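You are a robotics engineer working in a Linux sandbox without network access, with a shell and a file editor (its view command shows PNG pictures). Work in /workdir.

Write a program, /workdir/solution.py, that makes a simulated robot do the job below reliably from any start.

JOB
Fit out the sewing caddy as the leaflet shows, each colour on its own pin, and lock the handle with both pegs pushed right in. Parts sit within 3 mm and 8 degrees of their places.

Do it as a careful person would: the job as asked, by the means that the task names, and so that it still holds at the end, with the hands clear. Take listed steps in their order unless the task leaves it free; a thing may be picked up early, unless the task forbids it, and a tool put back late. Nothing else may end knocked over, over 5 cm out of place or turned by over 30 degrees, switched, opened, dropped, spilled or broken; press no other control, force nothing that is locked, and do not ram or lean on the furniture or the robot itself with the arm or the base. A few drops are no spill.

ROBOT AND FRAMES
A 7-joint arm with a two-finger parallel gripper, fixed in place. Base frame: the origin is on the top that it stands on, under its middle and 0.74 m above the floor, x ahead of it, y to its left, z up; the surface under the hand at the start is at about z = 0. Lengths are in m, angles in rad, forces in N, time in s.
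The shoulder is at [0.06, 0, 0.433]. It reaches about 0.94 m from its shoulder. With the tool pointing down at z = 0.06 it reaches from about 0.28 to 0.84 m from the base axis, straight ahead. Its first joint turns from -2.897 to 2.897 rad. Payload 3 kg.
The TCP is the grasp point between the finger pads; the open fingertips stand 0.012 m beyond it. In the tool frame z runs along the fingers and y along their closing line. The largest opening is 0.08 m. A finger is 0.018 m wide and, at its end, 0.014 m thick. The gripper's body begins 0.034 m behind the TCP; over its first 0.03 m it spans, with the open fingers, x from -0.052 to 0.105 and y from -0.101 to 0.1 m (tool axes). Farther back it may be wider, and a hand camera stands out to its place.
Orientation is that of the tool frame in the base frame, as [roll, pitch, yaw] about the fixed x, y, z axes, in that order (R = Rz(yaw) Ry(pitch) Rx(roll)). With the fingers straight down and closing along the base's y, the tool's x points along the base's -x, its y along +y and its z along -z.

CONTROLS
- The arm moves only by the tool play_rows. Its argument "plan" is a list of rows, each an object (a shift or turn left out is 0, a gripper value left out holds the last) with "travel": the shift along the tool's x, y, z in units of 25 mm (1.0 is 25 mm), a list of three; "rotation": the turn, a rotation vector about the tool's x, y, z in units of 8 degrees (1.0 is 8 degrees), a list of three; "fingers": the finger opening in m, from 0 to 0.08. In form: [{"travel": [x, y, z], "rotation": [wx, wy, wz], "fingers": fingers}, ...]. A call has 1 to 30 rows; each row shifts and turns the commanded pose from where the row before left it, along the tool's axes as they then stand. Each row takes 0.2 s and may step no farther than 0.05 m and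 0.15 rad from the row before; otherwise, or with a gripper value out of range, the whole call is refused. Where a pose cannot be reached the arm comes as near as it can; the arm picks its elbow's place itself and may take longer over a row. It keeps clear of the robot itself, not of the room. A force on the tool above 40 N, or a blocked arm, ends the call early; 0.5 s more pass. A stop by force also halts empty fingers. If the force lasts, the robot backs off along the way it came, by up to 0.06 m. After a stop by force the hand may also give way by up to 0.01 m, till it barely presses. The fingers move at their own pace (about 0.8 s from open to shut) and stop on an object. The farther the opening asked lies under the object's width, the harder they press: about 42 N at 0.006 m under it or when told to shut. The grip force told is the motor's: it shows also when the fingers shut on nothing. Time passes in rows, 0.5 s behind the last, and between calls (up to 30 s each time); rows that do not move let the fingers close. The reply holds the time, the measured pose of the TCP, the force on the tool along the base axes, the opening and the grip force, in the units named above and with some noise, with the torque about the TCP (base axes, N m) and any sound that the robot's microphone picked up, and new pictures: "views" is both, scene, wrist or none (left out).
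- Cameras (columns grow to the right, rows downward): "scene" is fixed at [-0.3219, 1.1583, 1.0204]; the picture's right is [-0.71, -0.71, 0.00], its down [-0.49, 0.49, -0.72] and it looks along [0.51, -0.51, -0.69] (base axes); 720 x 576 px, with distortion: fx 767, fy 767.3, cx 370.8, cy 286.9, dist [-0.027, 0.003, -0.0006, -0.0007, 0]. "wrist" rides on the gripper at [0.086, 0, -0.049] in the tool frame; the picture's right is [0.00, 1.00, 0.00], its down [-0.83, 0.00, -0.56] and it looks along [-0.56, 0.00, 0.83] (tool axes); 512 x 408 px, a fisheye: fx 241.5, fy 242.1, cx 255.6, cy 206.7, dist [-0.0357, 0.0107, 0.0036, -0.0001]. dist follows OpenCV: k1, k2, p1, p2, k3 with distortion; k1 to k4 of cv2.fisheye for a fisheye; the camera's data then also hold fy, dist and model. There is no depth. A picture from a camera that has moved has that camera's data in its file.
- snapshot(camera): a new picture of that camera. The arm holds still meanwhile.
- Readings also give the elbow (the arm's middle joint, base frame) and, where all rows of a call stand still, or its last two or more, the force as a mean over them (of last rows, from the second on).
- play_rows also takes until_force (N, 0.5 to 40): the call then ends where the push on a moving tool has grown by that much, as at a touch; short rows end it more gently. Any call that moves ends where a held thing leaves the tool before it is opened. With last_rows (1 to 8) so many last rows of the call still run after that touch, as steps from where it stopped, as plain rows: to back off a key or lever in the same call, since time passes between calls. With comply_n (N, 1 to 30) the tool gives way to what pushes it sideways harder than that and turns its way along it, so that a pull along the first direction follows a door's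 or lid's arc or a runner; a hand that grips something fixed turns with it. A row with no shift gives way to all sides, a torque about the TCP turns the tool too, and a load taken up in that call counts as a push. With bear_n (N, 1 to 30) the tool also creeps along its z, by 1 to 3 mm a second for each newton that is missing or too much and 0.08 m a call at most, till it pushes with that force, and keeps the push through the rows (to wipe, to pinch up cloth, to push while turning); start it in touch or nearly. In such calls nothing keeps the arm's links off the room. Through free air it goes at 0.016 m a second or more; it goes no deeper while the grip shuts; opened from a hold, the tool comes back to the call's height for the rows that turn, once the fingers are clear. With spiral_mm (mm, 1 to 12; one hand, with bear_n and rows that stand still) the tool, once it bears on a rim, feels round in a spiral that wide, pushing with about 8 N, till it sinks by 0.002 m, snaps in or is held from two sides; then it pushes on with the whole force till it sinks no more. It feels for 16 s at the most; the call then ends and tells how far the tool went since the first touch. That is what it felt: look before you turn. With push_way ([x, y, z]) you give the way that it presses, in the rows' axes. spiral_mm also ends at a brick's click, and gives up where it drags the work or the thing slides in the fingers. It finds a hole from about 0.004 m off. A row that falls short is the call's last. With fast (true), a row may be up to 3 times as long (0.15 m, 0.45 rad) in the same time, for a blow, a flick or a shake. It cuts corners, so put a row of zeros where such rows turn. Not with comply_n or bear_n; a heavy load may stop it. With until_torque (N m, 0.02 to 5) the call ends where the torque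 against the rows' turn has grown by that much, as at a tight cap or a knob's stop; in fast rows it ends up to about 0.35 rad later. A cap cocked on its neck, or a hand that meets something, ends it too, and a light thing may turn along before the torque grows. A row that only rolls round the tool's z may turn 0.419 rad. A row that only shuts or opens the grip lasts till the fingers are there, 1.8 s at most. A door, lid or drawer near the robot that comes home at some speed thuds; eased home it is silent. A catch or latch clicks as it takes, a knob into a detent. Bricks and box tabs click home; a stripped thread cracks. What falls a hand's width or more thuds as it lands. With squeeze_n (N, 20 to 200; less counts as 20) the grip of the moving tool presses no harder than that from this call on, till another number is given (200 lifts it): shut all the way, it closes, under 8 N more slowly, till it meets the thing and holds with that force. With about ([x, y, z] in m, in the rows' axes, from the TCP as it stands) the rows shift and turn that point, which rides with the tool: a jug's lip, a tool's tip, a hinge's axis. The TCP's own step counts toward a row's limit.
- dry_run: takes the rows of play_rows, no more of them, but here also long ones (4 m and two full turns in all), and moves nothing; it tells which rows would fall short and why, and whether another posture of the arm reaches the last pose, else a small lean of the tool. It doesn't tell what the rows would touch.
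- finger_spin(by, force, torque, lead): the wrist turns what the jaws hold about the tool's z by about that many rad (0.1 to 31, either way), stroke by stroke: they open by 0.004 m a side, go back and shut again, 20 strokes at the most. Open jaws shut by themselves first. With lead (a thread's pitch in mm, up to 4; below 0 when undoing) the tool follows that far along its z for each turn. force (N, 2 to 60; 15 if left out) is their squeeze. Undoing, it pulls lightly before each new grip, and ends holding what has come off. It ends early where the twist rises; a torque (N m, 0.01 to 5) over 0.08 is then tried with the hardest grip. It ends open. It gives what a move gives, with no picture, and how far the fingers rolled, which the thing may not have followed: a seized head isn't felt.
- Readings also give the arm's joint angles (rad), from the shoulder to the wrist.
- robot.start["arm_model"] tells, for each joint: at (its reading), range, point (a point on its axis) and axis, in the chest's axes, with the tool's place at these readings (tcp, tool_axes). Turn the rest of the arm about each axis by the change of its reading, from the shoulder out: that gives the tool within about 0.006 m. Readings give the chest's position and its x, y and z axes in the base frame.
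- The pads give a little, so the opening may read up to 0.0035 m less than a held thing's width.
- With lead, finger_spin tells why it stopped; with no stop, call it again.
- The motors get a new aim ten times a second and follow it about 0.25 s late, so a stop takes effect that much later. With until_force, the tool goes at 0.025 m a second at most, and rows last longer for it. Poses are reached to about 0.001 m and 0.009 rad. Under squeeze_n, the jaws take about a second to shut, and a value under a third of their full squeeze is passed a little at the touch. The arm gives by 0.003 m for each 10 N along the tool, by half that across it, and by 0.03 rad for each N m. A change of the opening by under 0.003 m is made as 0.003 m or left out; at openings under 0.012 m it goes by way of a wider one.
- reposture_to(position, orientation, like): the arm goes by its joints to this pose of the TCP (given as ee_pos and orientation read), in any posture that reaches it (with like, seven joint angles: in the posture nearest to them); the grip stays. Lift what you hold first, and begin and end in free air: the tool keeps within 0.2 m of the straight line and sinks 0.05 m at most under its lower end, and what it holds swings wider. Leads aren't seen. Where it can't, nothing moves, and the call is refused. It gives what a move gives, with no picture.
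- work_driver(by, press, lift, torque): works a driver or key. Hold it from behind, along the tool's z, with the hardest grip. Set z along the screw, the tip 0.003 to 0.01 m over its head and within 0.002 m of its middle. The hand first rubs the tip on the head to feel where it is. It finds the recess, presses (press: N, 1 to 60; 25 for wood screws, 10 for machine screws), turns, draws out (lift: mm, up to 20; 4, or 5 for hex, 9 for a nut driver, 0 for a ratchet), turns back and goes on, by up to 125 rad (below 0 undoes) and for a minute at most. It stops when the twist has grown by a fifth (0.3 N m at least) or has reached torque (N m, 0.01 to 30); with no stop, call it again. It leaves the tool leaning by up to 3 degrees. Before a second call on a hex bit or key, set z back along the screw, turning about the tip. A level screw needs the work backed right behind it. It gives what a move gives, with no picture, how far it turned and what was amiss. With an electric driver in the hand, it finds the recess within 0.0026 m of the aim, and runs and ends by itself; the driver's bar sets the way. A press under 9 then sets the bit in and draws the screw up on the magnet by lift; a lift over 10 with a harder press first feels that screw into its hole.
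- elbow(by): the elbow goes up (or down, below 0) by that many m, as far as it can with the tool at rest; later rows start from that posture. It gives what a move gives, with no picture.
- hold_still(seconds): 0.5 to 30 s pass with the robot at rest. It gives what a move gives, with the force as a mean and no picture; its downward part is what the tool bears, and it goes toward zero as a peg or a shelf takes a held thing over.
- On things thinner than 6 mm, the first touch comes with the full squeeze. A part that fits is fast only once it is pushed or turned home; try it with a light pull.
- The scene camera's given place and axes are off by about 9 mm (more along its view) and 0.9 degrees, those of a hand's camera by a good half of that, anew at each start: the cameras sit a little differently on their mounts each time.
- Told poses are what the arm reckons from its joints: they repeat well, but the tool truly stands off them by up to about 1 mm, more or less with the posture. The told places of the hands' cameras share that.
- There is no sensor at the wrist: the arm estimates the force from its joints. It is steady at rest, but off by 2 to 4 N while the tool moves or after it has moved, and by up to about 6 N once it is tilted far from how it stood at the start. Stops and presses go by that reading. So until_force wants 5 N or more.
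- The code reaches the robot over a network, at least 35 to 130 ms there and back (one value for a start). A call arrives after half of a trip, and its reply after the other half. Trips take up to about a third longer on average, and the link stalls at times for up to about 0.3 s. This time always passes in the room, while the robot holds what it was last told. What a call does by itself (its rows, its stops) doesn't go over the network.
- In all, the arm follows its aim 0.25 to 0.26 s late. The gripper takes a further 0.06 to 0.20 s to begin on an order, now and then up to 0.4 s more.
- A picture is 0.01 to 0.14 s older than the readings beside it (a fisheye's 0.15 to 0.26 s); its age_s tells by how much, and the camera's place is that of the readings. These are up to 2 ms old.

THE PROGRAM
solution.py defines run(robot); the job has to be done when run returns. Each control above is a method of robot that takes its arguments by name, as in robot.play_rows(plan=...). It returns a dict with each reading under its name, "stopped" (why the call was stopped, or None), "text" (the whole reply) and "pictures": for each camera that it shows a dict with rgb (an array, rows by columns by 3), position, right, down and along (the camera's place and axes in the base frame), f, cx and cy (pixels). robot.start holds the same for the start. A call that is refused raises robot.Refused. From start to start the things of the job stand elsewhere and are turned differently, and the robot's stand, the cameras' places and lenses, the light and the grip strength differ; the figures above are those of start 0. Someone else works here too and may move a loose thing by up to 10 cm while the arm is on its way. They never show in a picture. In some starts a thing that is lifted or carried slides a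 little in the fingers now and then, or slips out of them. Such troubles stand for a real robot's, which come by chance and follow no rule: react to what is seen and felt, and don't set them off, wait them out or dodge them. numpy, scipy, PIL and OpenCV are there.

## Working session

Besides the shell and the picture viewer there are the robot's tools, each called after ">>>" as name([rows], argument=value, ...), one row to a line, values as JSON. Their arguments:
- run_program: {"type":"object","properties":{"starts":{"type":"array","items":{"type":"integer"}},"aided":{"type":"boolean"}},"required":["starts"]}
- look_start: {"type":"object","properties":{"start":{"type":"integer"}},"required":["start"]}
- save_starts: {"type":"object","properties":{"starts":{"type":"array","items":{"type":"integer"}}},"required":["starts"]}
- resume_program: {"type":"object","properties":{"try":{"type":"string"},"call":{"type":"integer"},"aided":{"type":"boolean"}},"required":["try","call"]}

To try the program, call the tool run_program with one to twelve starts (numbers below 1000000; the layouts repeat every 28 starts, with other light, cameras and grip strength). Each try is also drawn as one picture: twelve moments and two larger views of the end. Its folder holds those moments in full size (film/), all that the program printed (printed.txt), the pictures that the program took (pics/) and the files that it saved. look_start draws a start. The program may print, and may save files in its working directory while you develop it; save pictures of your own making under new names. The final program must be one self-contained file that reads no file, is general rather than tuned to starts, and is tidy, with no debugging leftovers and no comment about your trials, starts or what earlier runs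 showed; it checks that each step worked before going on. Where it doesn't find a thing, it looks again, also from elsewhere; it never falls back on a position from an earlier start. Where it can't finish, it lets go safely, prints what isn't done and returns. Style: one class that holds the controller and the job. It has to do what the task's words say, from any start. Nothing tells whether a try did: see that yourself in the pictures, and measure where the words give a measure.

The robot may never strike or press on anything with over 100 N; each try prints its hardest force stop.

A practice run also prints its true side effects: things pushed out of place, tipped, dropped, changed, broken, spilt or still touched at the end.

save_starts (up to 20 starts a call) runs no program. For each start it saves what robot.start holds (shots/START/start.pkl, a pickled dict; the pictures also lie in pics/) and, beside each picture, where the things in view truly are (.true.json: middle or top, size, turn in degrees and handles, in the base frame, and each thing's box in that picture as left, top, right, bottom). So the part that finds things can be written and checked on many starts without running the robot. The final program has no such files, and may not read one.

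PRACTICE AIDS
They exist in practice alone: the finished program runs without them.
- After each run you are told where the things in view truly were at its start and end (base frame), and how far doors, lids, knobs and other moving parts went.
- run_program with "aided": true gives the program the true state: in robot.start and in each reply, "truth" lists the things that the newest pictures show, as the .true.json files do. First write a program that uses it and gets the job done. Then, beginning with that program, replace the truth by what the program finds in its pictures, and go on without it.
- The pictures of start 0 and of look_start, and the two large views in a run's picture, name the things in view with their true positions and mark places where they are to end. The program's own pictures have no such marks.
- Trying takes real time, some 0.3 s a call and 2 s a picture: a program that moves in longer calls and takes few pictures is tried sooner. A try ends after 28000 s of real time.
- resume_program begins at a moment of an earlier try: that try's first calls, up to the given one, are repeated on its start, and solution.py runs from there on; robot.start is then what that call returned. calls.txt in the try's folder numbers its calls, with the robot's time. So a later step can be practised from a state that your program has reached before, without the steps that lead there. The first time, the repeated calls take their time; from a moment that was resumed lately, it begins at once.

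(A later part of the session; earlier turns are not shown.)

```bash
cd /workdir/dev; cat src/20_models.py src/30_arm.py
```

```text
# ---------------------------------------------------------------- the things (sizes in mm)

PINS = dict(red=-102, orange=-64, yellow=-19, green=19, blue=64, purple=102)
FLOOR = 20

CADDY = solid(
    box(-126, 126, -81, 81, 10, FLOOR, "felt"),
    *[box(-135, 135, 81 * s, 90 * s, 10, 50, "walnut") for s in SIDES],
    *[box(126 * s, 135 * s, -81, 81, 10, 50, "walnut") for s in SIDES],
    *[box(120.5 * s, 126 * s, 3.4 * t, 8 * t, FLOOR, 47.5, "walnut") for s in SIDES for t in SIDES],
    *[box(x + 3.4 * t, x + 8 * t, 75.5 * s, 81 * s, FLOOR, 47.5, "walnut")
      for x in (-42, 42) for s in SIDES for t in SIDES],
    *[box(146 * s, 151 * s, -13.5, 13.5, 11, 49.5, "brass") for s in SIDES],
    *[box(135 * s, 146 * s, 8.4 * t, 13.5 * t, 11, 49.5, "brass") for s in SIDES for t in SIDES],
    *[lathe([(2.5, FLOOR), (2.5, 51.5, "brass"), (1.8, 54.5, "brass"), (0, 54.5, "brass")], x, 43)
      for x in PINS.values()],
    lathe([(28, FLOOR), (28, 28.5, "wood"), (24, 28.5, "wood"), (24, FLOOR, "wood")], -82, -42),
    lathe([(16.2, FLOOR), (16.2, 40, "wood"), (11.3, 40, "wood"), (11.3, FLOOR, "wood")], -18, -42),
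    lathe([(12, FLOOR), (12, 46, "wood"), (6.4, 46, "wood")], 21, -42),
    lathe([(6.4, 46), (4.7, 58, "wood"), (0, 58, "wood")], 21, -42),
    lathe([(13, FLOOR), (13, 50, "wood"), (2, 50, "wood")], 83, -42),
    lathe([(2, 50), (2, 66, "brass"), (0, 66, "brass")], 83, -42))
LONG_DIVIDER = solid(
    box(-38.6, 38.6, -3, 3, 0, 36, "wood"),
    *[box(45.4 * s, 125.5 * s, -3, 3, 0, 36, "wood") for s in SIDES],
    *[box(38.6 * s, 45.4 * s, -3, 3, 0, 18, "wood") for s in SIDES])
CROSS_DIVIDER = solid(
    box(-80.5, 80.5, -3, 3, 18, 36, "wood"), *[box(3.4 * s, 80.5 * s, -3, 3, 0, 18, "wood") for s in SIDES])
HANDLE = solid(
    box(-145.2, 145.2, -7.5, 7.5, 111, 125, "walnut"),
    *[box(135.5 * s, 145.5 * s, -7.8, 7.8, 0, 111, "walnut") for s in SIDES])
REELS = {colour: solid(lathe([
    (3.3, 8), (3.3, 0, "hollow"), (14.5, 0, "wood"), (14.5, 3.5, "wood"), (13.6, 3.5, "wood"), (13.6, 48.5, colour),
    (14.5, 48.5, "wood"), (14.5, 52, "wood"), (3.3, 52, "wood"), (3.3, 44, "hollow")])) for colour in PINS}
PINCUSHION = solid(lathe([
    (0, 0), (23, 0, "wood"), (23, 37, "wood"), (22, 37, "wood"),
    *[(22 * np.cos(a), 37 + 20 * np.sin(a), "velvet") for a in np.arange(15, 91, 15) * DEG]]))
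THIMBLE = solid(lathe([
    (0, 15), (7.2, 15, "steel"), (7.2, 0, "steel"), (10.1, 0, "shine"), (9.4, 17, "shine"), (8.15, 20.2, "shine"),
    (0.1, 20.5, "shine"), (0, 23, "shine")]))
NEEDLE_CASE = solid(lathe([
    (0, 0), (10, 0, "black"), (10, 51.5, "black"), (11, 51.5, "brass"), (11, 67, "brass"), (7, 74, "brass"),
    (0, 74, "brass")]))
BOBBIN = solid(lathe([(2.7, 0), (10.5, 0, "pink"), (10.5, 12, "pink"), (2.7, 12, "pink"), (2.7, 0, "hollow")]))
PEG = solid(lathe([(0, 0), (1.9, 0, "wood"), (3.9, 3, "wood"), (3.9, 24, "wood")]),
            lathe([(3.9, 24), (9, 24, "cream"), (9, 40, "cream"), (0, 40, "cream")]))

MAT_TOP = 9
MAT = solid(box(-360, 360, -259.5, 259.5, 5, MAT_TOP - 0.3, "wood"), box(-352, 352, -251.5, 251.5, 8, MAT_TOP, "mat"))
TABLE = solid(box(-1200, 1200, -1200, 1200, -50, 0, "table"), box(-1200, 1200, 275, 400, 0, 900, "paper"))
RESTS = solid(
    *[box(224 * s, 242 * s, -218, -192, MAT_TOP, 17, "wood") for s in SIDES],
    *[box(206 * s, 217 * s, -213, -197, MAT_TOP, 22, "wood") for s in SIDES],
    *[box(x - 7, x + 7, 7, 24, MAT_TOP, 17, "wood") for x in (-93, 93)],
    *[box(x - 8.5, x + 8.5, y - 7, y + 7, MAT_TOP, 17, "wood") for x in (-215, -275) for y in (-100, 12)],
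    *[box(-352, -324, y - 12, y + 12, MAT_TOP, 27, "wood") for y in (-230, 51)],
    *[box(340 + 11.5 * s, 340 + 17 * s, -6.5, 27.5, MAT_TOP, 25, "wood") for s in SIDES],
    *[box(323, 357, 10.5 + 11.5 * s, 10.5 + 17 * s, MAT_TOP, 25, "wood") for s in SIDES])
WORKPLACE = solid(box(-480, 560, -500, 200, -50, 200, "wood"))
LEAFLET = solid(box(-210, 210, 0, 3, 0, 297, "paper"))
LEAFLET_ON_MAT = shift(0, 62.6 * MM, 15 * MM) @ turn("x", -30.8 * DEG)
PEDESTAL = solid(box(-300, 147, -130, 217, 67, 102, "black"), lathe([(100, 102), (100, 520, "paper")], 50, 0))

PAD_LINES = np.array([[(8.8, 1.5, 9.4), (8.8, 7, 9.4)], [(8.8, 9.4, 8), (8.8, 9.4, -5)],
                      [(-6.9, 6, -6.6), (-6.9, 1.5, -6.6)]])
PAD_NORMALS = np.repeat([(0, 0, 1), (0, 1, 0), (-1, 0, 0), (0, 0, 1), (0, -1, 0), (-1, 0, 0)], 8, 0) * MM
BODY = solid(box(-22, 22, -103, 103, -108, -32, "paper"))
PALM = solid(
    box(-20, 20, -94, 94, -45, -34, "paper"), box(-20, 20, -101, 101, -108, -45, "paper"),
    box(-52, -20, -17, 17, -80, -43, "black"),
    box(76, 108, -13, 13, -80, -48, "black"), box(20, 90, -10, 10, -96, -72, "black"),
    lathe([(44, -158), (44, -108, "paper")]), lathe([(36, -150), (36, -112, "paper"), (0, -112, "paper")], -37, -37))


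def fingers(opening):
    y = opening / 2 / MM
    return solid(*[box(-x, x, (y + inner) * s, (y + outer) * s, z0, z1, "black") for s in SIDES
                   for x, inner, outer, z0, z1 in ((9, 0, 14, -6, 12), (10, 7, 20, -16, -6), (10.5, 12, 26, -34, -16))])


def pad_edges(opening):
    """Points and directions of the pads' tips, outer edges and far top edges, as the hand's camera sees them."""
    ends = PAD_LINES * MM + (0, opening / 2, 0)
    ends = np.vstack([ends, ends * (1, -1, 1)])
    ways = ends[:, 1:] - ends[:, :1]
    return (ends[:, :1] + spread(8, 1) * ways).reshape(-1, 3), unit(ways[:, 0]).repeat(8, 0)


def thing(name, shape, where=None, mark=None, **more):
    return SimpleNamespace(name=name, shape=shape, pose=where, mark=mark, held=False, **more)


def kit():
    """The parts in the leaflet's order.

    A mark is the colour that a small part is known by, and how high on the part that is; a long
    part has a rest on the mat instead. A seat is the part's pose in the caddy, the entry how far
    back along its z it is clear of that. A hold, the best first, is a point (x, z) of the part,
    how far the TCP stays behind that point, and the hand's roll about the part's x.
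    """
    def at(x, y, z, axis="z", angle=0):
        return shift(x * MM, y * MM, z * MM) @ turn(axis, angle * DEG)

    def part(name, shape, seat, entry, width, holds, mark=None, rest=None, flips=False):
        alike, middle = SPINS if mark else HALF_TURNS, shape.middle
        holds = [Hold(0.4 * rank, at(x, 0, z, "x", roll) @ turn("y", lean) @ FLIP @ shift(z=-back * MM),
                      (width + 5 * bool(roll)) * MM)
                 for rank, (x, z, back, roll) in enumerate(holds) for lean in LEANS]
        if mark:
            holds += [Hold(3, shift(*middle) @ turn("x", 90 * DEG * s) @ shift(z=-back * MM), 2 * middle[2])
                      for s in SIDES for back in (5, 8.5)]
        if shape is PEG:
            holds += [Hold(3, shift(z=11 * MM) @ turn("y", lean) @ FLIP @ shift(z=-7 * MM), 7.8 * MM) for lean in LEANS]
        return thing(
            name, shape, mark=mark, rest=rest, seat=seat, entry=entry * MM, holds=holds, points=skin(shape, 6 * MM),
            alike=np.vstack([alike, shift(*2 * middle) @ FLIP @ alike]) if flips else alike,
            last=None, sure=False, fitted=None, shifts=0)

    return [
        part("long divider", LONG_DIVIDER, at(0, 0, FLOOR), 30, 6,
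             [(x, 35, back, 0) for back in (0, 3) for x in (0, 22, -22, 62, -62, 95, -95)], rest=at(0, 15.5, MAT_TOP)),
        *[part("cross divider", CROSS_DIVIDER, at(42 * s, 0, FLOOR, "z", 90), 30, 6,
               [(x * t, 33, 0, 0) for x in (18, 60) for t in SIDES], rest=at(30 * s - 245, -44.5, MAT_TOP, "z", 90))
          for s in SIDES],
        *[part(f"{colour} reel", REELS[colour], at(x, 43, FLOOR), 34.5, 29, [(0, 42, 0, 0), (0, 44, 4, 0)],
               (colour, 26), flips=True) for colour, x in PINS.items()],
        part("pincushion", PINCUSHION, at(-82, -42, FLOOR), 8.5, 46, [(0, 32, 4, 0), (0, 34, 8, 0)], ("velvet", 45)),
        part("thimble", THIMBLE, at(21, -42, 46), 12, 20, [(0, 11, 4, 0), (0, 12, 7, 0), (0, 11, 9, 0)], ("shine", 12)),
        part("needle case", NEEDLE_CASE, at(-18, -42, FLOOR), 20, 22, [(0, 60, 0, 0), (0, 60, 6, 0)], ("brass", 62)),
        part("bobbin", BOBBIN, at(83, -42, 50), 16, 21, [(0, 6, 8, 0), (0, 8, 8.5, 0)], ("pink", 6), flips=True),
        part("handle", HANDLE, at(0, 0, 16), 33.5, 16,
             [(70, 118, 0, 0), (0, 118, 0, 0), *[(0, 118, 0, 40 * s) for s in SIDES]],
             rest=at(-338, -89.5, MAT_TOP, "z", 90)),
        *[part("peg", PEG, at(127 * s, 0, 36, "y", 90 * s), 24, 18,
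               [(0, z, back, 0) for z in (38, 41) for back in (5, 7.5)], ("cream", 32)) for s in SIDES]]


class CaddyFitter:
    """The robot's controller and the job."""

    def __init__(self, robot):
        self.robot = robot
        model, chest = robot.start["arm_model"], robot.start["chest position"]
        self.home, self.limits = np.array(model["at"]), np.array(model["range"])
        self.limits[3, 0] = STRETCHED_ELBOW
        self.pivots, self.axes = np.array(model["point"]) + chest, unit(np.array(model["axis"]))
        self.home_tool = pose(Rotation.from_matrix(np.transpose(model["tool_axes"])).as_matrix(),
                              np.add(model["tcp"], chest))
        self.palm_points = skin(PALM, 11 * MM)
        self.mat, self.table, self.rests = thing("mat", MAT), thing("table", TABLE), thing("rests", RESTS)
        self.leaflet, self.caddy = thing("leaflet", LEAFLET), thing("caddy", CADDY)
        self.parts = kit()
        self.things = [self.mat, self.table, self.rests, self.leaflet, self.caddy,
                       thing("pedestal", PEDESTAL, np.eye(4)), *self.parts]
        self.tints, self.dice, self.whim = {}, np.random.default_rng(0), 0
        self.note(robot.start)
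        self.aim = self.tool
        self.mount = self.told_mount = inverse(self.tool) @ told_camera(robot.start["pictures"]["wrist"])

    # ------------------------------------------------------------ kinematics

    def forward(self, joints):
        """Tool poses, joint places and joint axes for a stack of postures."""
        chain, places, axes = np.eye(4)[None].repeat(len(joints), 0), [], []
        for angles, pivot, axis in zip((joints - self.home).T, self.pivots, self.axes):
            places.append(chain[:, :3, :3] @ pivot + chain[:, :3, 3])
            axes.append(chain[:, :3, :3] @ axis)
            link = np.eye(4)[None].repeat(len(joints), 0)
            link[:, :3, :3] = Rotation.from_rotvec(np.outer(angles, axis)).as_matrix()
            link[:, :3, 3] = pivot - link[:, :3, :3] @ pivot
            chain = chain @ link
        return chain @ self.home_tool, np.stack(places, 1), np.stack(axes, 1)

    def postures(self, goals, seed=None):
        """Joint angles for a stack of tool poses, and how far each stays from its limits (-1: no way)."""
        if seed is None:
            wrist = goals[:, :3, 3] - 0.2 * goals[:, :3, 2] - self.pivots[0]
            seed = np.tile([0, 0.4, 0, 2.1, 0, 0.65, 0], (len(goals), 1))
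            seed[:, 0] = np.arctan2(wrist[:, 1], wrist[:, 0])
            neutral = self.forward(seed)[0]
            x, y = np.einsum("nij,nik->knj", neutral[:, :3, :2], goals[:, :3, :2])
            roll = np.arctan2(x[:, 1] - y[:, 0], x[:, 0] + y[:, 1])
            seed[:, 6] = (roll - self.limits[6].mean() + np.pi) % (2 * np.pi) - np.pi + self.limits[6].mean()
        joints = np.broadcast_to(seed, (len(goals), 7))
        low, high = self.limits.T
        for left in range(50, 0, -1):
            tools, places, axes = self.forward(joints)
            turns = Rotation.from_matrix(goals[:, :3, :3] @ tools[:, :3, :3].transpose(0, 2, 1)).as_rotvec()
            error = np.c_[goals[:, :3, 3] - tools[:, :3, 3], 0.3 * turns]
            levers = np.dstack([np.cross(axes, tools[:, None, :3, 3] - places), 0.3 * axes])
            jacobian = levers.transpose(0, 2, 1)
            solver = levers @ inverse(jacobian @ levers + 1e-4 * np.eye(6))
            ease = np.maximum(low + 0.35 - joints, 0) - np.maximum(joints - high + 0.35, 0)
            ease[:, 2] -= 0.15 * joints[:, 2]
            ease = ease[..., None] * (left > 8)
            step = (solver @ (error[..., None] - jacobian @ ease) + ease)[..., 0]
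            joints = np.clip(joints + step / np.maximum(1, np.abs(step).max(1, keepdims=True) / 0.3), low, high)
        margin = np.minimum(joints - low, high - joints).min(1)
        return joints, np.where(norm(error, axis=1) < 1 * MM, margin, -1)

    # ------------------------------------------------------------ moving

    def note(self, reply):
        """Takes in a reply's readings; tells whether the call ran to its end."""
        self.tool = pose(Rotation.from_euler("xyz", reply["orientation"]).as_matrix(), reply["ee_pos"])
        self.joints, self.opening, self.reply = np.array(reply["joint angles"]), reply["width"], reply
        ran = not reply["stopped"] and not any("out of reach" in key for key in reply)
        if not ran:
            self.aim = self.tool
        for part in self.in_hand():
            if self.opening < 1.2 * MM or "left the tool" in (reply["stopped"] or ""):
                self.let_go(part)
                self.lose(part, "slipped out of the fingers")
        return ran

    def lead(self, stops, **options):
        """Leads the tool through these poses, one a row; tells whether it got to the last."""
        for batch in (stops[k:k + 30] for k in range(0, len(stops), 30)):
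            steps = [untwist(inverse(one) @ other) for one, other in zip([self.aim, *batch], batch)]
            rows = [{"travel": step[:3], "rotation": step[3:]} for step in np.round(steps / ROW, 6).tolist()]
            self.aim = batch[-1]
            if not self.note(self.robot.play_rows(plan=rows, **options)):
                return False
        return True

    def line_to(self, goal, pace):
        way, spin = gap(self.aim, goal)
        count = int(np.ceil(max(way / pace, spin / 0.1, 1)))
        return [blend(self.aim, goal, (k + 1) / count) for k in range(count)]

    def move(self, goal, pace=0.025, rest=2):
        """Moves the tool straight to a pose, by at most `pace` a row."""
        require(self.lead(self.line_to(goal, pace) + [goal] * rest), "the arm was held up")

    def feel(self, goal, pace, force):
        """Moves the tool straight toward a pose, till it meets this force."""
        start, way = self.aim, (goal - self.aim)[:3, 3]
        if not self.lead(self.line_to(goal, pace) + [goal] * 2, until_force=force):
            self.aim = blend(start, goal, way @ (self.tool - start)[:3, 3] / (way @ way + 1e-12))

    def grip(self, opening):
        self.note(self.robot.play_rows(plan=[{"fingers": float(np.clip(opening, 0, 0.08))}]))

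    def ways_out(self, tool, joints):
        """Poses above the tool's, some of them toward the middle, with their levels and postures."""
        hub = HUB if self.mat.pose is None else apply(self.mat.pose, (0, -0.2, 0))
        inward = unit((hub - tool[:3, 3])[:2])
        vias = np.array([shift(*step * inward, max(level - tool[2, 3], 0)) @ tool for level, step in DETOURS])
        raised, margins = self.postures(vias, joints)
        return [(level, step, via, posture) for (level, step), via, posture, margin
                in zip(DETOURS, vias, raised, margins) if margin > 0.03]

    def routes(self, goal, joints):
        """Ways to a pose and posture that leave enough room: the least detours, then some by a high posture."""
        load = np.vstack([self.palm_points, skin(fingers(self.opening), 8 * MM)]
                         + [apply(part.pose, part.points) for part in self.in_hand()])

        def clear_exits(tool, posture):
            for level, step, via, raised in self.ways_out(tool, posture):
                room = self.least_distance(apply(np.linspace(tool, via, 8), load), 8 * MM)
                if room.min() > room[0] - 2 * MM:
                    yield level, step, via, raised

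        pairs = [(out, back) for out, back in product(clear_exits(self.tool, self.joints), clear_exits(goal, joints))
                 if out[0] == back[0]]
        pairs.sort(key=lambda pair: pair[0][0] + pair[0][1] + pair[1][1])
        for high, ((_, _, first, start), (_, _, _, end)) in product((False, True), pairs):
            stops = [start, np.where(np.isnan(HIGH_POSTURE), (start + end) / 2, HIGH_POSTURE), end][::2 - high]
            swing = np.vstack([np.linspace(one, other, 25) for one, other in zip(stops, stops[1:])])
            if (self.arm_room(swing).min() > ROOM
                    and self.least_distance(apply(self.forward(swing)[0], load), 2 * ROOM).min() > ROOM):
                yield first, stops[1:]

    def swing(self, joints, halvings=2):
        """Goes by the joints to a posture, in halves if the robot refuses the whole."""
        goal = self.forward(joints[None])[0][0]
        try:
            reply = self.robot.reposture_to(position=list(goal[:3, 3]), like=list(joints),
                                            orientation=list(Rotation.from_matrix(goal[:3, :3]).as_euler("xyz")))
        except self.robot.Refused:
            require(halvings, "the arm cannot take up that posture")
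            self.swing((self.joints + joints) / 2, halvings - 1)
            return self.swing(joints, halvings - 1)
        self.aim = goal
        require(self.note(reply), "the arm was held up")

    def reach(self, goal, joints):
        """Brings the tool to a pose and posture; tells whether there was a way."""
        for first, stops in self.routes(goal, joints):
            if gap(self.tool, first)[0] > 2 * MM:
                self.move(first, rest=0)
            for stop in stops:
                self.swing(stop)
            self.move(goal)
            return True
        return False

    def travel(self, goal, joints):
        require(self.reach(goal, joints), "there is no clear way for the arm")

    # ------------------------------------------------------------ clearance

    def in_hand(self):
        return [part for part in self.parts if part.held]

    def obstacles(self):
        return [other for other in self.things if other.pose is not None and not other.held]

    def least_distance(self, points, within, skip=None):
        """How near each stack of points comes to the things."""
        return np.min([distance(other.shape, other.pose, points, within).min(tuple(range(1, points.ndim - 1)))
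                       for other in self.obstacles() if other is not skip], 0)

    def arm_room(self, joints):
        """How far wrist and forearm stay from the things, for a stack of postures."""
        tools, places, axes = self.forward(joints)
        wrist, forearm = places[:, 5], places[:, 3] - places[:, 5]
        spine = [apply(tools, [(0, 0, -0.21)])[:, 0], wrist + 0.04 * axes[:, 5], wrist - 0.04 * axes[:, 5],
                 wrist + 0.25 * forearm, wrist + 0.5 * forearm]
        return self.least_distance(np.stack(spine, 1), 0.12) - WRIST_RADIUS

    def rate(self, paths, opening, part=None):
        """Costs and first postures of short paths (a stack of stacks of tool poses); inf where barred."""
        cost, joints = tilt_cost(paths[:, -1]), np.zeros((len(paths), 7))
        for points, least, ample, skip in ((self.palm_points, 2 * MM, 14 * MM, None),
                                           (skin(fingers(opening), 4.5 * MM), 0.5 * MM, 6 * MM, part)):
            free = np.flatnonzero(np.isfinite(cost))
            room = self.least_distance(apply(paths[free], points), ample, skip)
            cost[free] += np.where(room > least, 3 * ((ample - room) / (ample - least)) ** 2, np.inf)
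        free = np.flatnonzero(np.isfinite(cost))
        if len(free):
            last, last_margin = self.postures(paths[free, -1])
            joints[free], first_margin = self.postures(paths[free, 0], last)
            margin = np.minimum(first_margin, last_margin)
            cost[free] += np.where((margin > 0.025) & (self.arm_room(last) > 0),
                                   30 * np.maximum(0.35 - margin, 0) ** 2 + 4 * (margin < 0.08), np.inf)
        return cost + self.whim * self.dice.random(len(cost)), joints
```

```bash
cd /workdir/dev; cat src/40_fit.py src/42_find.py
```

```text
    # ------------------------------------------------------------ seeing

    def view_of(self, picture, on_hand=True):
        """Prepares a picture. For the hand's camera, its told place and the tool's reading are averaged."""
        light = cv2.GaussianBlur((picture["rgb"].astype(np.float32) / 255) ** GAMMA, (0, 0), 0.6)
        tool = blend(self.tool, told_camera(picture) @ inverse(self.told_mount), 0.5) if on_hand else self.tool
        tones = tones_of(light)
        if on_hand not in self.tints:
            self.tints[on_hand] = mat_tone(tones)
        return SimpleNamespace(
            lens=picture, light=light, tones=tones - self.tints[on_hand], grain=grain_of(light), on_hand=on_hand,
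            tool=tool, opening=self.opening, nudge=np.zeros(6),
            slack=slack(0.2, 0.2, 0.07, 0.07) if on_hand else slack(10, 15, 1, 1))

    def look(self):
        """A picture of the hand's camera, taken at rest."""
        self.lead([self.aim] * 2, views="wrist")
        return self.view_of(self.reply["pictures"]["wrist"])

    def camera(self, view):
        return (view.tool @ self.mount if view.on_hand else told_camera(view.lens)) @ twist(view.nudge)

    @staticmethod
    def placed(item, view):
        return view.tool @ item.pose if item.held else item.pose

    def in_sight(self, points, view):
        """Which points lie in the picture and behind no known thing."""
        camera, lens = self.camera(view), view.lens
        pixels, eye = project(lens, camera, points), camera[:3, 3]
        seen = ((pixels > 4) & (pixels < np.array(view.light.shape[1::-1]) - 5)).all(1)
        if view.on_hand:
            seen &= norm(pixels - (lens["cx"], lens["cy"]), axis=1) < 1.01 * lens["f"]
        screens = [(other.shape, self.placed(other, view)) for other in self.things
                   if other.pose is not None and other is not self.table and other is not self.rests]
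        for shape, where in screens + [(BODY, view.tool), (fingers(view.opening), view.tool)]:
            rays = points[seen] - eye
            seen[seen] = cast(shape, where, eye, unit(rays))[0] > norm(rays, axis=1) - 1.5 * MM
        return seen

    def edges(self, item, view, spacing=3.5):
        """The visible points and directions of a thing's outline, about `spacing` pixels apart."""
        where, eye = self.placed(item, view), self.camera(view)[:3, 3]
        away = max(norm(apply(where, item.shape.middle) - eye), 1.2 * item.shape.radius)
        points, tangents = outline(item.shape, where, eye, spacing * away / view.lens["f"])
        points = apply(where, points)
        seen = self.in_sight(points, view)
        return points[seen], tangents[seen] @ where[:3, :3].T

    def match(self, view, camera, points, tangents, reach):
        """Finds the best edge within `reach` pixels across each outline point.

        Gives how far it is, how that changes as the point moves, and how much it is to be trusted.
        """
        pixels = project(view.lens, camera, points)
        spans = (project(view.lens, camera, points[:, None] + 1e-6 * np.eye(3)) - pixels[:, None]) / 1e-6
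        ways = unit((spans * tangents[..., None]).sum(1))
        normals = ways[:, ::-1] * (1, -1)
        ticks = np.arange(-reach - 1, reach + 1.01, 0.5)
        lines = pixels[:, None] + ticks[:, None] * normals[:, None]
        profile = sum(sample(view.light, lines + side * ways[:, None]) for side in (-1.2, 0, 1.2)) / 3
        profile /= (profile.mean((1, 2), keepdims=True) + 0.003) ** 0.7
        slope = norm(profile[:, 2:] - profile[:, :-2], axis=2)
        before, peak, after = slope[:, :-2], slope[:, 1:-1], slope[:, 2:]
        merit = peak * (peak >= before) * (peak > after) * np.exp(-2 * (ticks[2:-2] / reach) ** 2)
        best = np.arange(len(points)), merit.argmax(1)
        between = 0.25 * (before - after)[best] / ((before - 2 * peak + after)[best] - 1e-9)
        offsets = ticks[2:-2][best[1]] + np.clip(between, -0.5, 0.5)
        trust = np.clip((peak[best] - 0.04) / 0.16, 0, 1) * (merit[best] > 0) / (1 + (4 * offsets / reach) ** 2)
        return offsets, (spans * normals[:, None]).sum(2), trust

    def refine(self, slacks, views, reaches=(4, 3, 2, 1.5), calibrate=False):
        """Fits things, given as pairs with their slack, to the edges in the views.

        With `calibrate`, the place of the hand's camera is fitted too, helped by the finger pads.
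        """
        sigma = np.concatenate([given for _, given in slacks] + [view.slack for view in views]
                               + [slack(6, 8, 0.7, 0.7) if calibrate else FIXED])
        moved = np.array([np.zeros(6) for _ in slacks] + [view.nudge for view in views] + [np.zeros(6)])
        for reach in reaches:
            normal, pull = np.diag(sigma ** -2), -moved.ravel() / sigma ** 2
            pivots = [pose(place=apply(item.pose, item.shape.middle)) for item, _ in slacks]
            for j, view in enumerate(views, len(slacks)):
                marks = [(*self.edges(item, view), i, item.held) for i, (item, _) in enumerate(slacks)]
                if calibrate and view.on_hand:
                    points, tangents = pad_edges(view.opening)
                    marks.append((apply(view.tool, points), tangents @ view.tool[:3, :3].T, None, True))
                for points, tangents, i, held in marks:
                    camera = view.tool @ self.mount if held and view.on_hand else self.camera(view)
                    offsets, slopes, trust = self.match(view, camera, points, tangents, reach)
                    jacobian = np.zeros((len(points), len(moved), 6))
                    if i is not None:
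                        jacobian[:, i] = levers(view.tool @ pivots[i] if held else pivots[i], points, slopes)
                    jacobian[:, j] = -levers(camera, points, slopes) * (not held)
                    jacobian[:, -1] = -levers(camera, points, slopes) * view.on_hand
                    jacobian = jacobian.reshape(-1, len(sigma))
                    normal += jacobian.T @ (jacobian * trust[:, None])
                    pull += jacobian.T @ (trust * offsets)
            steps = np.linalg.solve(normal, pull).reshape(-1, 6)
            moved += steps
            for (item, _), pivot, step in zip(slacks, pivots, steps):
                item.pose = pivot @ twist(step) @ inverse(pivot) @ item.pose
            for view, nudge in zip(views, moved[len(slacks):]):
                view.nudge = nudge.copy()
            self.mount = self.mount @ twist(steps[-1])

    # ------------------------------------------------------------ finding

    def colour_match(self, item, view, offsets):
        """How well a thing's faces show their colours, less what shows of its own colour around it."""
        camera, where, shape = self.camera(view), self.placed(item, view), item.shape
        eye, middle = camera[:3, 3], apply(where, shape.middle)
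        rays = unit(apply(along(middle - eye, middle), DISC * shape.radius) - eye)
        depth, faces = cast(shape, where, eye, rays)
        spots = eye + rays * np.where(faces < 0, norm(middle - eye), depth)[:, None]
        seen = self.in_sight(spots, view)
        spots, faces, rays = spots[seen], faces[seen], rays[seen]
        if shape is THIMBLE:
            dull = mirrored(shape, where, spots, faces, rays)[:, 2] < 0
            faces[dull & (np.array(shape.colours)[faces] == "shine")] = -1
        tones = sample(view.tones, project(view.lens, camera, spots + offsets[:, None]))
        colours = np.array([COLOURS[name] for name in shape.colours])
        inside = likeness(tones[:, faces >= 0], colours[faces[faces >= 0]]).sum(1)
        beside = likeness(tones[:, faces < 0], np.array(COLOURS[item.mark[0]])).sum(1) if item.mark else 0
        return inside / ((faces >= 0).sum() + beside + 1)

    def agreement(self, item, views, offsets=np.zeros((1, 3)), by_edges=0.5):
        """How well the views show the thing, from 0 to 1, with its pose shifted by each of the offsets."""
        edge, colour, count = np.zeros(len(offsets)), np.zeros(len(offsets)), 0
        for view in views:
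            points, tangents = self.edges(item, view, max(2.5, 60 * item.shape.radius))
            if len(points) > 4:
                camera = self.camera(view)
                ahead, pixels = (project(view.lens, camera, points + step * tangents) for step in (1e-5, 0))
                dx, dy = unit(ahead - pixels).T
                grain = sample(view.grain, project(view.lens, camera, points + offsets[:, None]))
                edge += (grain * np.c_[dx * dx - dy * dy, 2 * dx * dy]).sum((1, 2))
                colour += self.colour_match(item, view, offsets) * len(points)
                count += len(points)
        return np.maximum(edge, 0) ** by_edges * colour ** (1 - by_edges) / (count + 6 * len(views))

    def best_of(self, item, views, guesses, step, layers=(0,), keep=3, by_edges=0.5):
        """Tries the guesses, each shifted over a grid of this step, and gives the best poses."""
        offsets = np.array(list(product(range(-3, 4), range(-3, 4), layers))) * step
        tried = []
        for item.pose in guesses:
            scores = self.agreement(item, views, offsets, by_edges)
            tried.append((scores.max(), shift(*offsets[scores.argmax()]) @ item.pose))
        return [where for _, where in sorted(tried, key=lambda pair: -pair[0])[:keep]]

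    def polish(self, item, views, guesses, freedom):
        """Fits the thing from each guess and keeps the best; gives its agreement."""
        fitted = []
        for item.pose in guesses:
            self.refine([(item, freedom)], views, (5, 4, 3, 2))
            fitted.append((self.agreement(item, views)[0], item.pose))
        score, item.pose = max(fitted, key=lambda pair: pair[0])
        return score

    def ground_plan(self, views, heights):
        """Level grids round the robot, and a function that tells how the views agree on a colour there."""
        grid = np.stack(np.meshgrid(*GROUND, heights, indexing="ij"), -1)
        points, sightings, voters = grid.reshape(-1, 3), [], np.full(grid.size // 3, 0.5)
        within = self.mat.pose is None or distance(WORKPLACE, self.mat.pose, points) < 0
        for view in views:
            camera = self.camera(view)
            near = np.flatnonzero(within & (norm(points - camera[:3, 3], axis=1) < (0.55 if view.on_hand else 3)))
            near = near[self.in_sight(points[near], view)]
            sightings.append((near, sample(view.tones, project(view.lens, camera, points[near]))))
            voters[near] += 1

        def votes(colour):
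            total = np.zeros(len(points))
            for seen, tones in sightings:
                total[seen] += likeness(tones, np.array(COLOURS[colour]))
            return (total / voters).reshape(grid.shape[:3]).max(2)

        return grid[:, :, 0] * (1, 1, 0), votes

    @staticmethod
    def best_oblong(grid, evidence, half):
        """The level pose at which an oblong of this half length and width covers most of the evidence."""
        ticks = np.arange(-round(norm(half) / CELL), round(norm(half) / CELL) + 1) * CELL
        window, fits = np.dstack(np.meshgrid(ticks, ticks, indexing="ij")), []
        for spin in (turn("z", angle) for angle in np.arange(0, 180, 1.5) * DEG):
            sums = cv2.filter2D(evidence, -1, (np.abs(window @ spin[:2, :2]) < half).all(2).astype(float))
            fits.append((sums.max(), shift(*grid.reshape(-1, 3)[sums.argmax()]) @ spin))
        return max(fits, key=lambda fit: fit[0])[1]

    def find_oblong(self, views, colour, half, height):
        """The two poses, a half turn apart, of the oblong that is most of this colour and least of the table's."""
        grid, votes = self.ground_plan(views, [height])
        return self.best_oblong(grid, votes(colour) - 0.7 * votes("table") - 0.05, half) @ HALF_TURNS

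    def find_mat(self, views):
        """Finds the mat and, by the leaflet on it, which way it faces; gives the lesser agreement."""
        self.set_mat(None)
        fits = []
        for where in self.find_oblong(views, "mat", MAT.boxes[1, 1, :2], MAT_TOP * MM):
            self.set_mat(where)
            fits.append((min(self.agreement(item, views, by_edges=0)[0] for item in (self.mat, self.leaflet)), where))
        score, where = max(fits, key=lambda fit: fit[0])
        self.set_mat(where)
        return score

    def set_mat(self, where):
        self.mat.pose = self.table.pose = self.rests.pose = where
        self.leaflet.pose = None if where is None else where @ LEAFLET_ON_MAT

    def find_caddy(self, views):
        """Finds the caddy afresh, the same way round as before if it is known; tells whether it shows."""
        last, self.caddy.pose = self.caddy.pose, None
        self.follow_caddy()
        places = self.find_oblong(views, "felt", CADDY.boxes[0, 1, :2], (MAT_TOP + FLOOR) * MM)
        guesses = [shift(z=7.5 * MM) @ place @ turn("z", k * DEG) for place in places for k in (-3, 0, 3)
                   if last is None or gap(place, last)[1] < 90 * DEG]
        score = self.polish(self.caddy, views, self.best_of(self.caddy, views, guesses, 3 * MM), slack(5, 3, 2, 3))
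        if score < SEEN:
            self.caddy.pose = last
        self.follow_caddy()
        return score >= SEEN

    def follow_caddy(self):
        for part in self.parts:
            if part.fitted is not None:
                part.pose = None if self.caddy.pose is None else self.caddy.pose @ part.fitted

    def find_pads(self, views):
        """Sets the hand's camera roughly, so that the dark pads show where they should."""
        ticks = np.arange(-15, 15.1, 1.5) * MM
        offsets, contrast = np.array(list(product(ticks, repeat=3))), 0
        for view in views:
            points = pad_edges(view.opening)[0] - offsets[:, None]
            outer, inner = (sample(view.tones[..., 2], project(view.lens, self.mount, points + side * PAD_NORMALS))
                            for side in SIDES)
            contrast = contrast + (outer - inner).mean(1)
        self.mount = shift(*offsets[contrast.argmax()]) @ self.mount
        self.refine([], views, (3, 2), calibrate=True)

    def ground(self, points):
        """How high the table, the mat, its rests or the caddy are at these points."""
        eye = points.mean(0) + 3 * UP
        rays = unit(points - eye)
        return eye[2] + rays[:, 2] * np.min([cast(item.shape, item.pose, eye, rays)[0]
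                                             for item in (self.table, self.mat, self.rests, self.caddy)], 0)

    def rested(self, part, axis, place):
        """The pose of a small part with its axis that way, its mark over the place and its foot on the ground."""
        where = along(axis, place - part.mark[1] * MM * axis)
        return shift(z=self.ground(place[None])[0] - apply(where, part.points)[:, 2].min()) @ where

    def vacant(self, places, heights):
        """Which places have no known part, nor the leaflet or the robot's stand, at any of these heights."""
        columns = np.array([places + height * UP for height in heights])
        return np.all([distance(other.shape, other.pose, columns, 0.01).min(0) > 4 * MM for other in self.obstacles()
                       if other.name not in ("table", "mat", "rests", "caddy")], 0)

    def on_mat(self, points):
        return distance(MAT, self.mat.pose, points * (1, 1, 0) + 7 * MM * UP) < 0

    def blobs(self, part, grid, votes):
        """The places where a small part's colour shows most as a patch of its size, clear of known things."""
        votes, size = cv2.GaussianBlur(votes(part.mark[0]), (0, 0), 0.7), round(part.shape.radius / CELL) + 1
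        ring = cv2.circle(np.zeros((2 * size + 1,) * 2, np.uint8), (size, size), size, 1)
        votes, places = (votes - 0.85 * cv2.dilate(votes, ring)).ravel(), grid.reshape(-1, 3)
        votes *= self.vacant(places, np.arange(0.012, 0.1, 0.015))
        for _ in range(5):
            best = votes.argmax()
            yield places[best], votes[best]
            votes[norm(places - places[best], axis=1) < 18 * MM] = 0

    def fit_small(self, part, views, place):
        """Fits a small part in any attitude that it could keep at this place; gives its agreement."""
        rough = [self.rested(part, axis, place) for axis in [UP, *SPINS[::3, :3, 0]]]
        place = apply(self.best_of(part, views, rough, 6 * MM, keep=1, by_edges=0.2)[0], (0, 0, part.mark[1] * MM))
        level = np.ptp(self.ground(place + part.shape.radius * SPINS[:, :3, 0])) < 2 * MM
        guesses = [self.rested(part, axis, place) for axis in ATTITUDES[:2 + len(SPINS) if level else None]]
        fits = []
        for guess in self.best_of(part, views, guesses, 2.5 * MM, (-1.5, 0, 1.5), keep=4):
            score, axis = self.polish(part, views, [guess], LOOSE), part.pose[:3, 2]
            if abs(axis[2]) > np.cos((30 if level else 6) * DEG):
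                middle = apply(part.pose, (0, 0, part.mark[1] * MM))
                score = self.polish(part, views, [self.rested(part, UP * np.sign(axis[2]), middle)], RESTING)
            elif abs(axis[2]) > 0.25:
                score *= 0.6 if level else 0.9
            if distance(CADDY, self.caddy.pose, apply(part.pose, part.points)).min() < -3 * MM:
                score *= 0.5
            fits.append((score, part.pose))
        score, part.pose = max(fits, key=lambda fit: fit[0])
        return score

    def find_small(self, part, views, plan):
        fits = []
        for place, strength in self.blobs(part, *plan):
            if fits and (fits[-1][0] > SURE or strength < 0.25 * fits[0][2]):
                break
            fits.append((self.fit_small(part, views, place), part.pose, strength))
        score, part.pose, _ = max(fits, key=lambda fit: fit[0] * max(fit[2], 0) ** 0.2)
        return score

    def find_long(self, part, views):
        """Finds a divider or the handle where it last was or, at first, in its rest; failing that, anywhere."""
        def fit(guess, freedom):
            guesses = [guess @ turn("z", k * DEG) for k in (-4, -2, 0, 2, 4)]
            return self.polish(part, views, self.best_of(part, views, guesses, 2.5 * MM, keep=2), freedom), part.pose

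        fits = [fit(self.mat.pose @ part.rest if part.last is None else part.last, slack(2, 0.5, 1, 2))]
        if fits[0][0] < SURE:
            part.pose = None
            top = MAT_TOP * MM + part.points[:, 2].max() - 5 * MM
            grid, votes = self.ground_plan(views, [top])
            evidence = votes(part.shape.colours[0]) * self.vacant(grid, [top]) * self.on_mat(grid)
            ridges = evidence - cv2.GaussianBlur(evidence, (0, 0), 2.5)
            where = self.best_oblong(grid, ridges, (part.points[:, 0].max(), 5 * MM))
            fits.append(fit(shift(z=MAT_TOP * MM) @ where, slack(4, 1, 1, 3)))
        score, part.pose = max(fits, key=lambda pair: pair[0])
        return score

    def fit_seated(self, part, views):
        """Fits a part as being in its seat, at any depth; gives its agreement."""
        seat = self.caddy.pose @ part.seat
        axis = seat[:3, 2]
        part.pose = seat @ shift(z=4 * MM)
        offsets = np.arange(-4, part.entry / MM)[:, None] * MM * axis
        guess = shift(*offsets[self.agreement(part, views, offsets).argmax()]) @ part.pose
        return self.polish(part, views, [guess], np.r_[0.4 * MM + 3 * MM * np.abs(axis), [2 * DEG] * 3])

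    def find_parts(self, parts, views):
        """Finds these parts in the views; those that don't show are left without a pose."""
        for part in parts:
            part.pose = None
        plan = self.ground_plan(views, np.array([12, 25, 45, 70]) * MM)
        for part in sorted(parts, key=lambda part: -part.shape.radius):
            fits = [(self.find_small(part, views, plan) if part.mark else self.find_long(part, views), part.pose)]
            if part.last is not None and gap(part.last, self.caddy.pose @ part.seat)[0] < 2 * part.shape.radius:
                fits.append((1.2 * self.fit_seated(part, views), part.pose))
            score, where = max(fits, key=lambda fit: fit[0])
            part.sure = score > SURE and abs(where[2, 2]) > 0.99 and part.shape is not THIMBLE
            part.pose, part.last = (where, where) if score > SEEN else (None, part.last)

    def track(self, item, views, ways, freedom):
        """Refits a thing that may have slid a little along these ways; gives its agreement."""
        offsets = np.array(list(product(range(-7, 8), repeat=len(ways)))) @ ways * 1.5 * MM
        scores = self.agreement(item, views, offsets @ views[0].tool[:3, :3].T if item.held else offsets)
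        slid = shift(*offsets[scores.argmax()]) @ item.pose
        score = self.polish(item, views, [item.pose], freedom)
        stayed = item.pose
        if gap(slid, stayed)[0] > 1.5 * MM and (better := self.polish(item, views, [slid], freedom)) > 1.12 * score:
            return better
        item.pose = stayed
        return score
```

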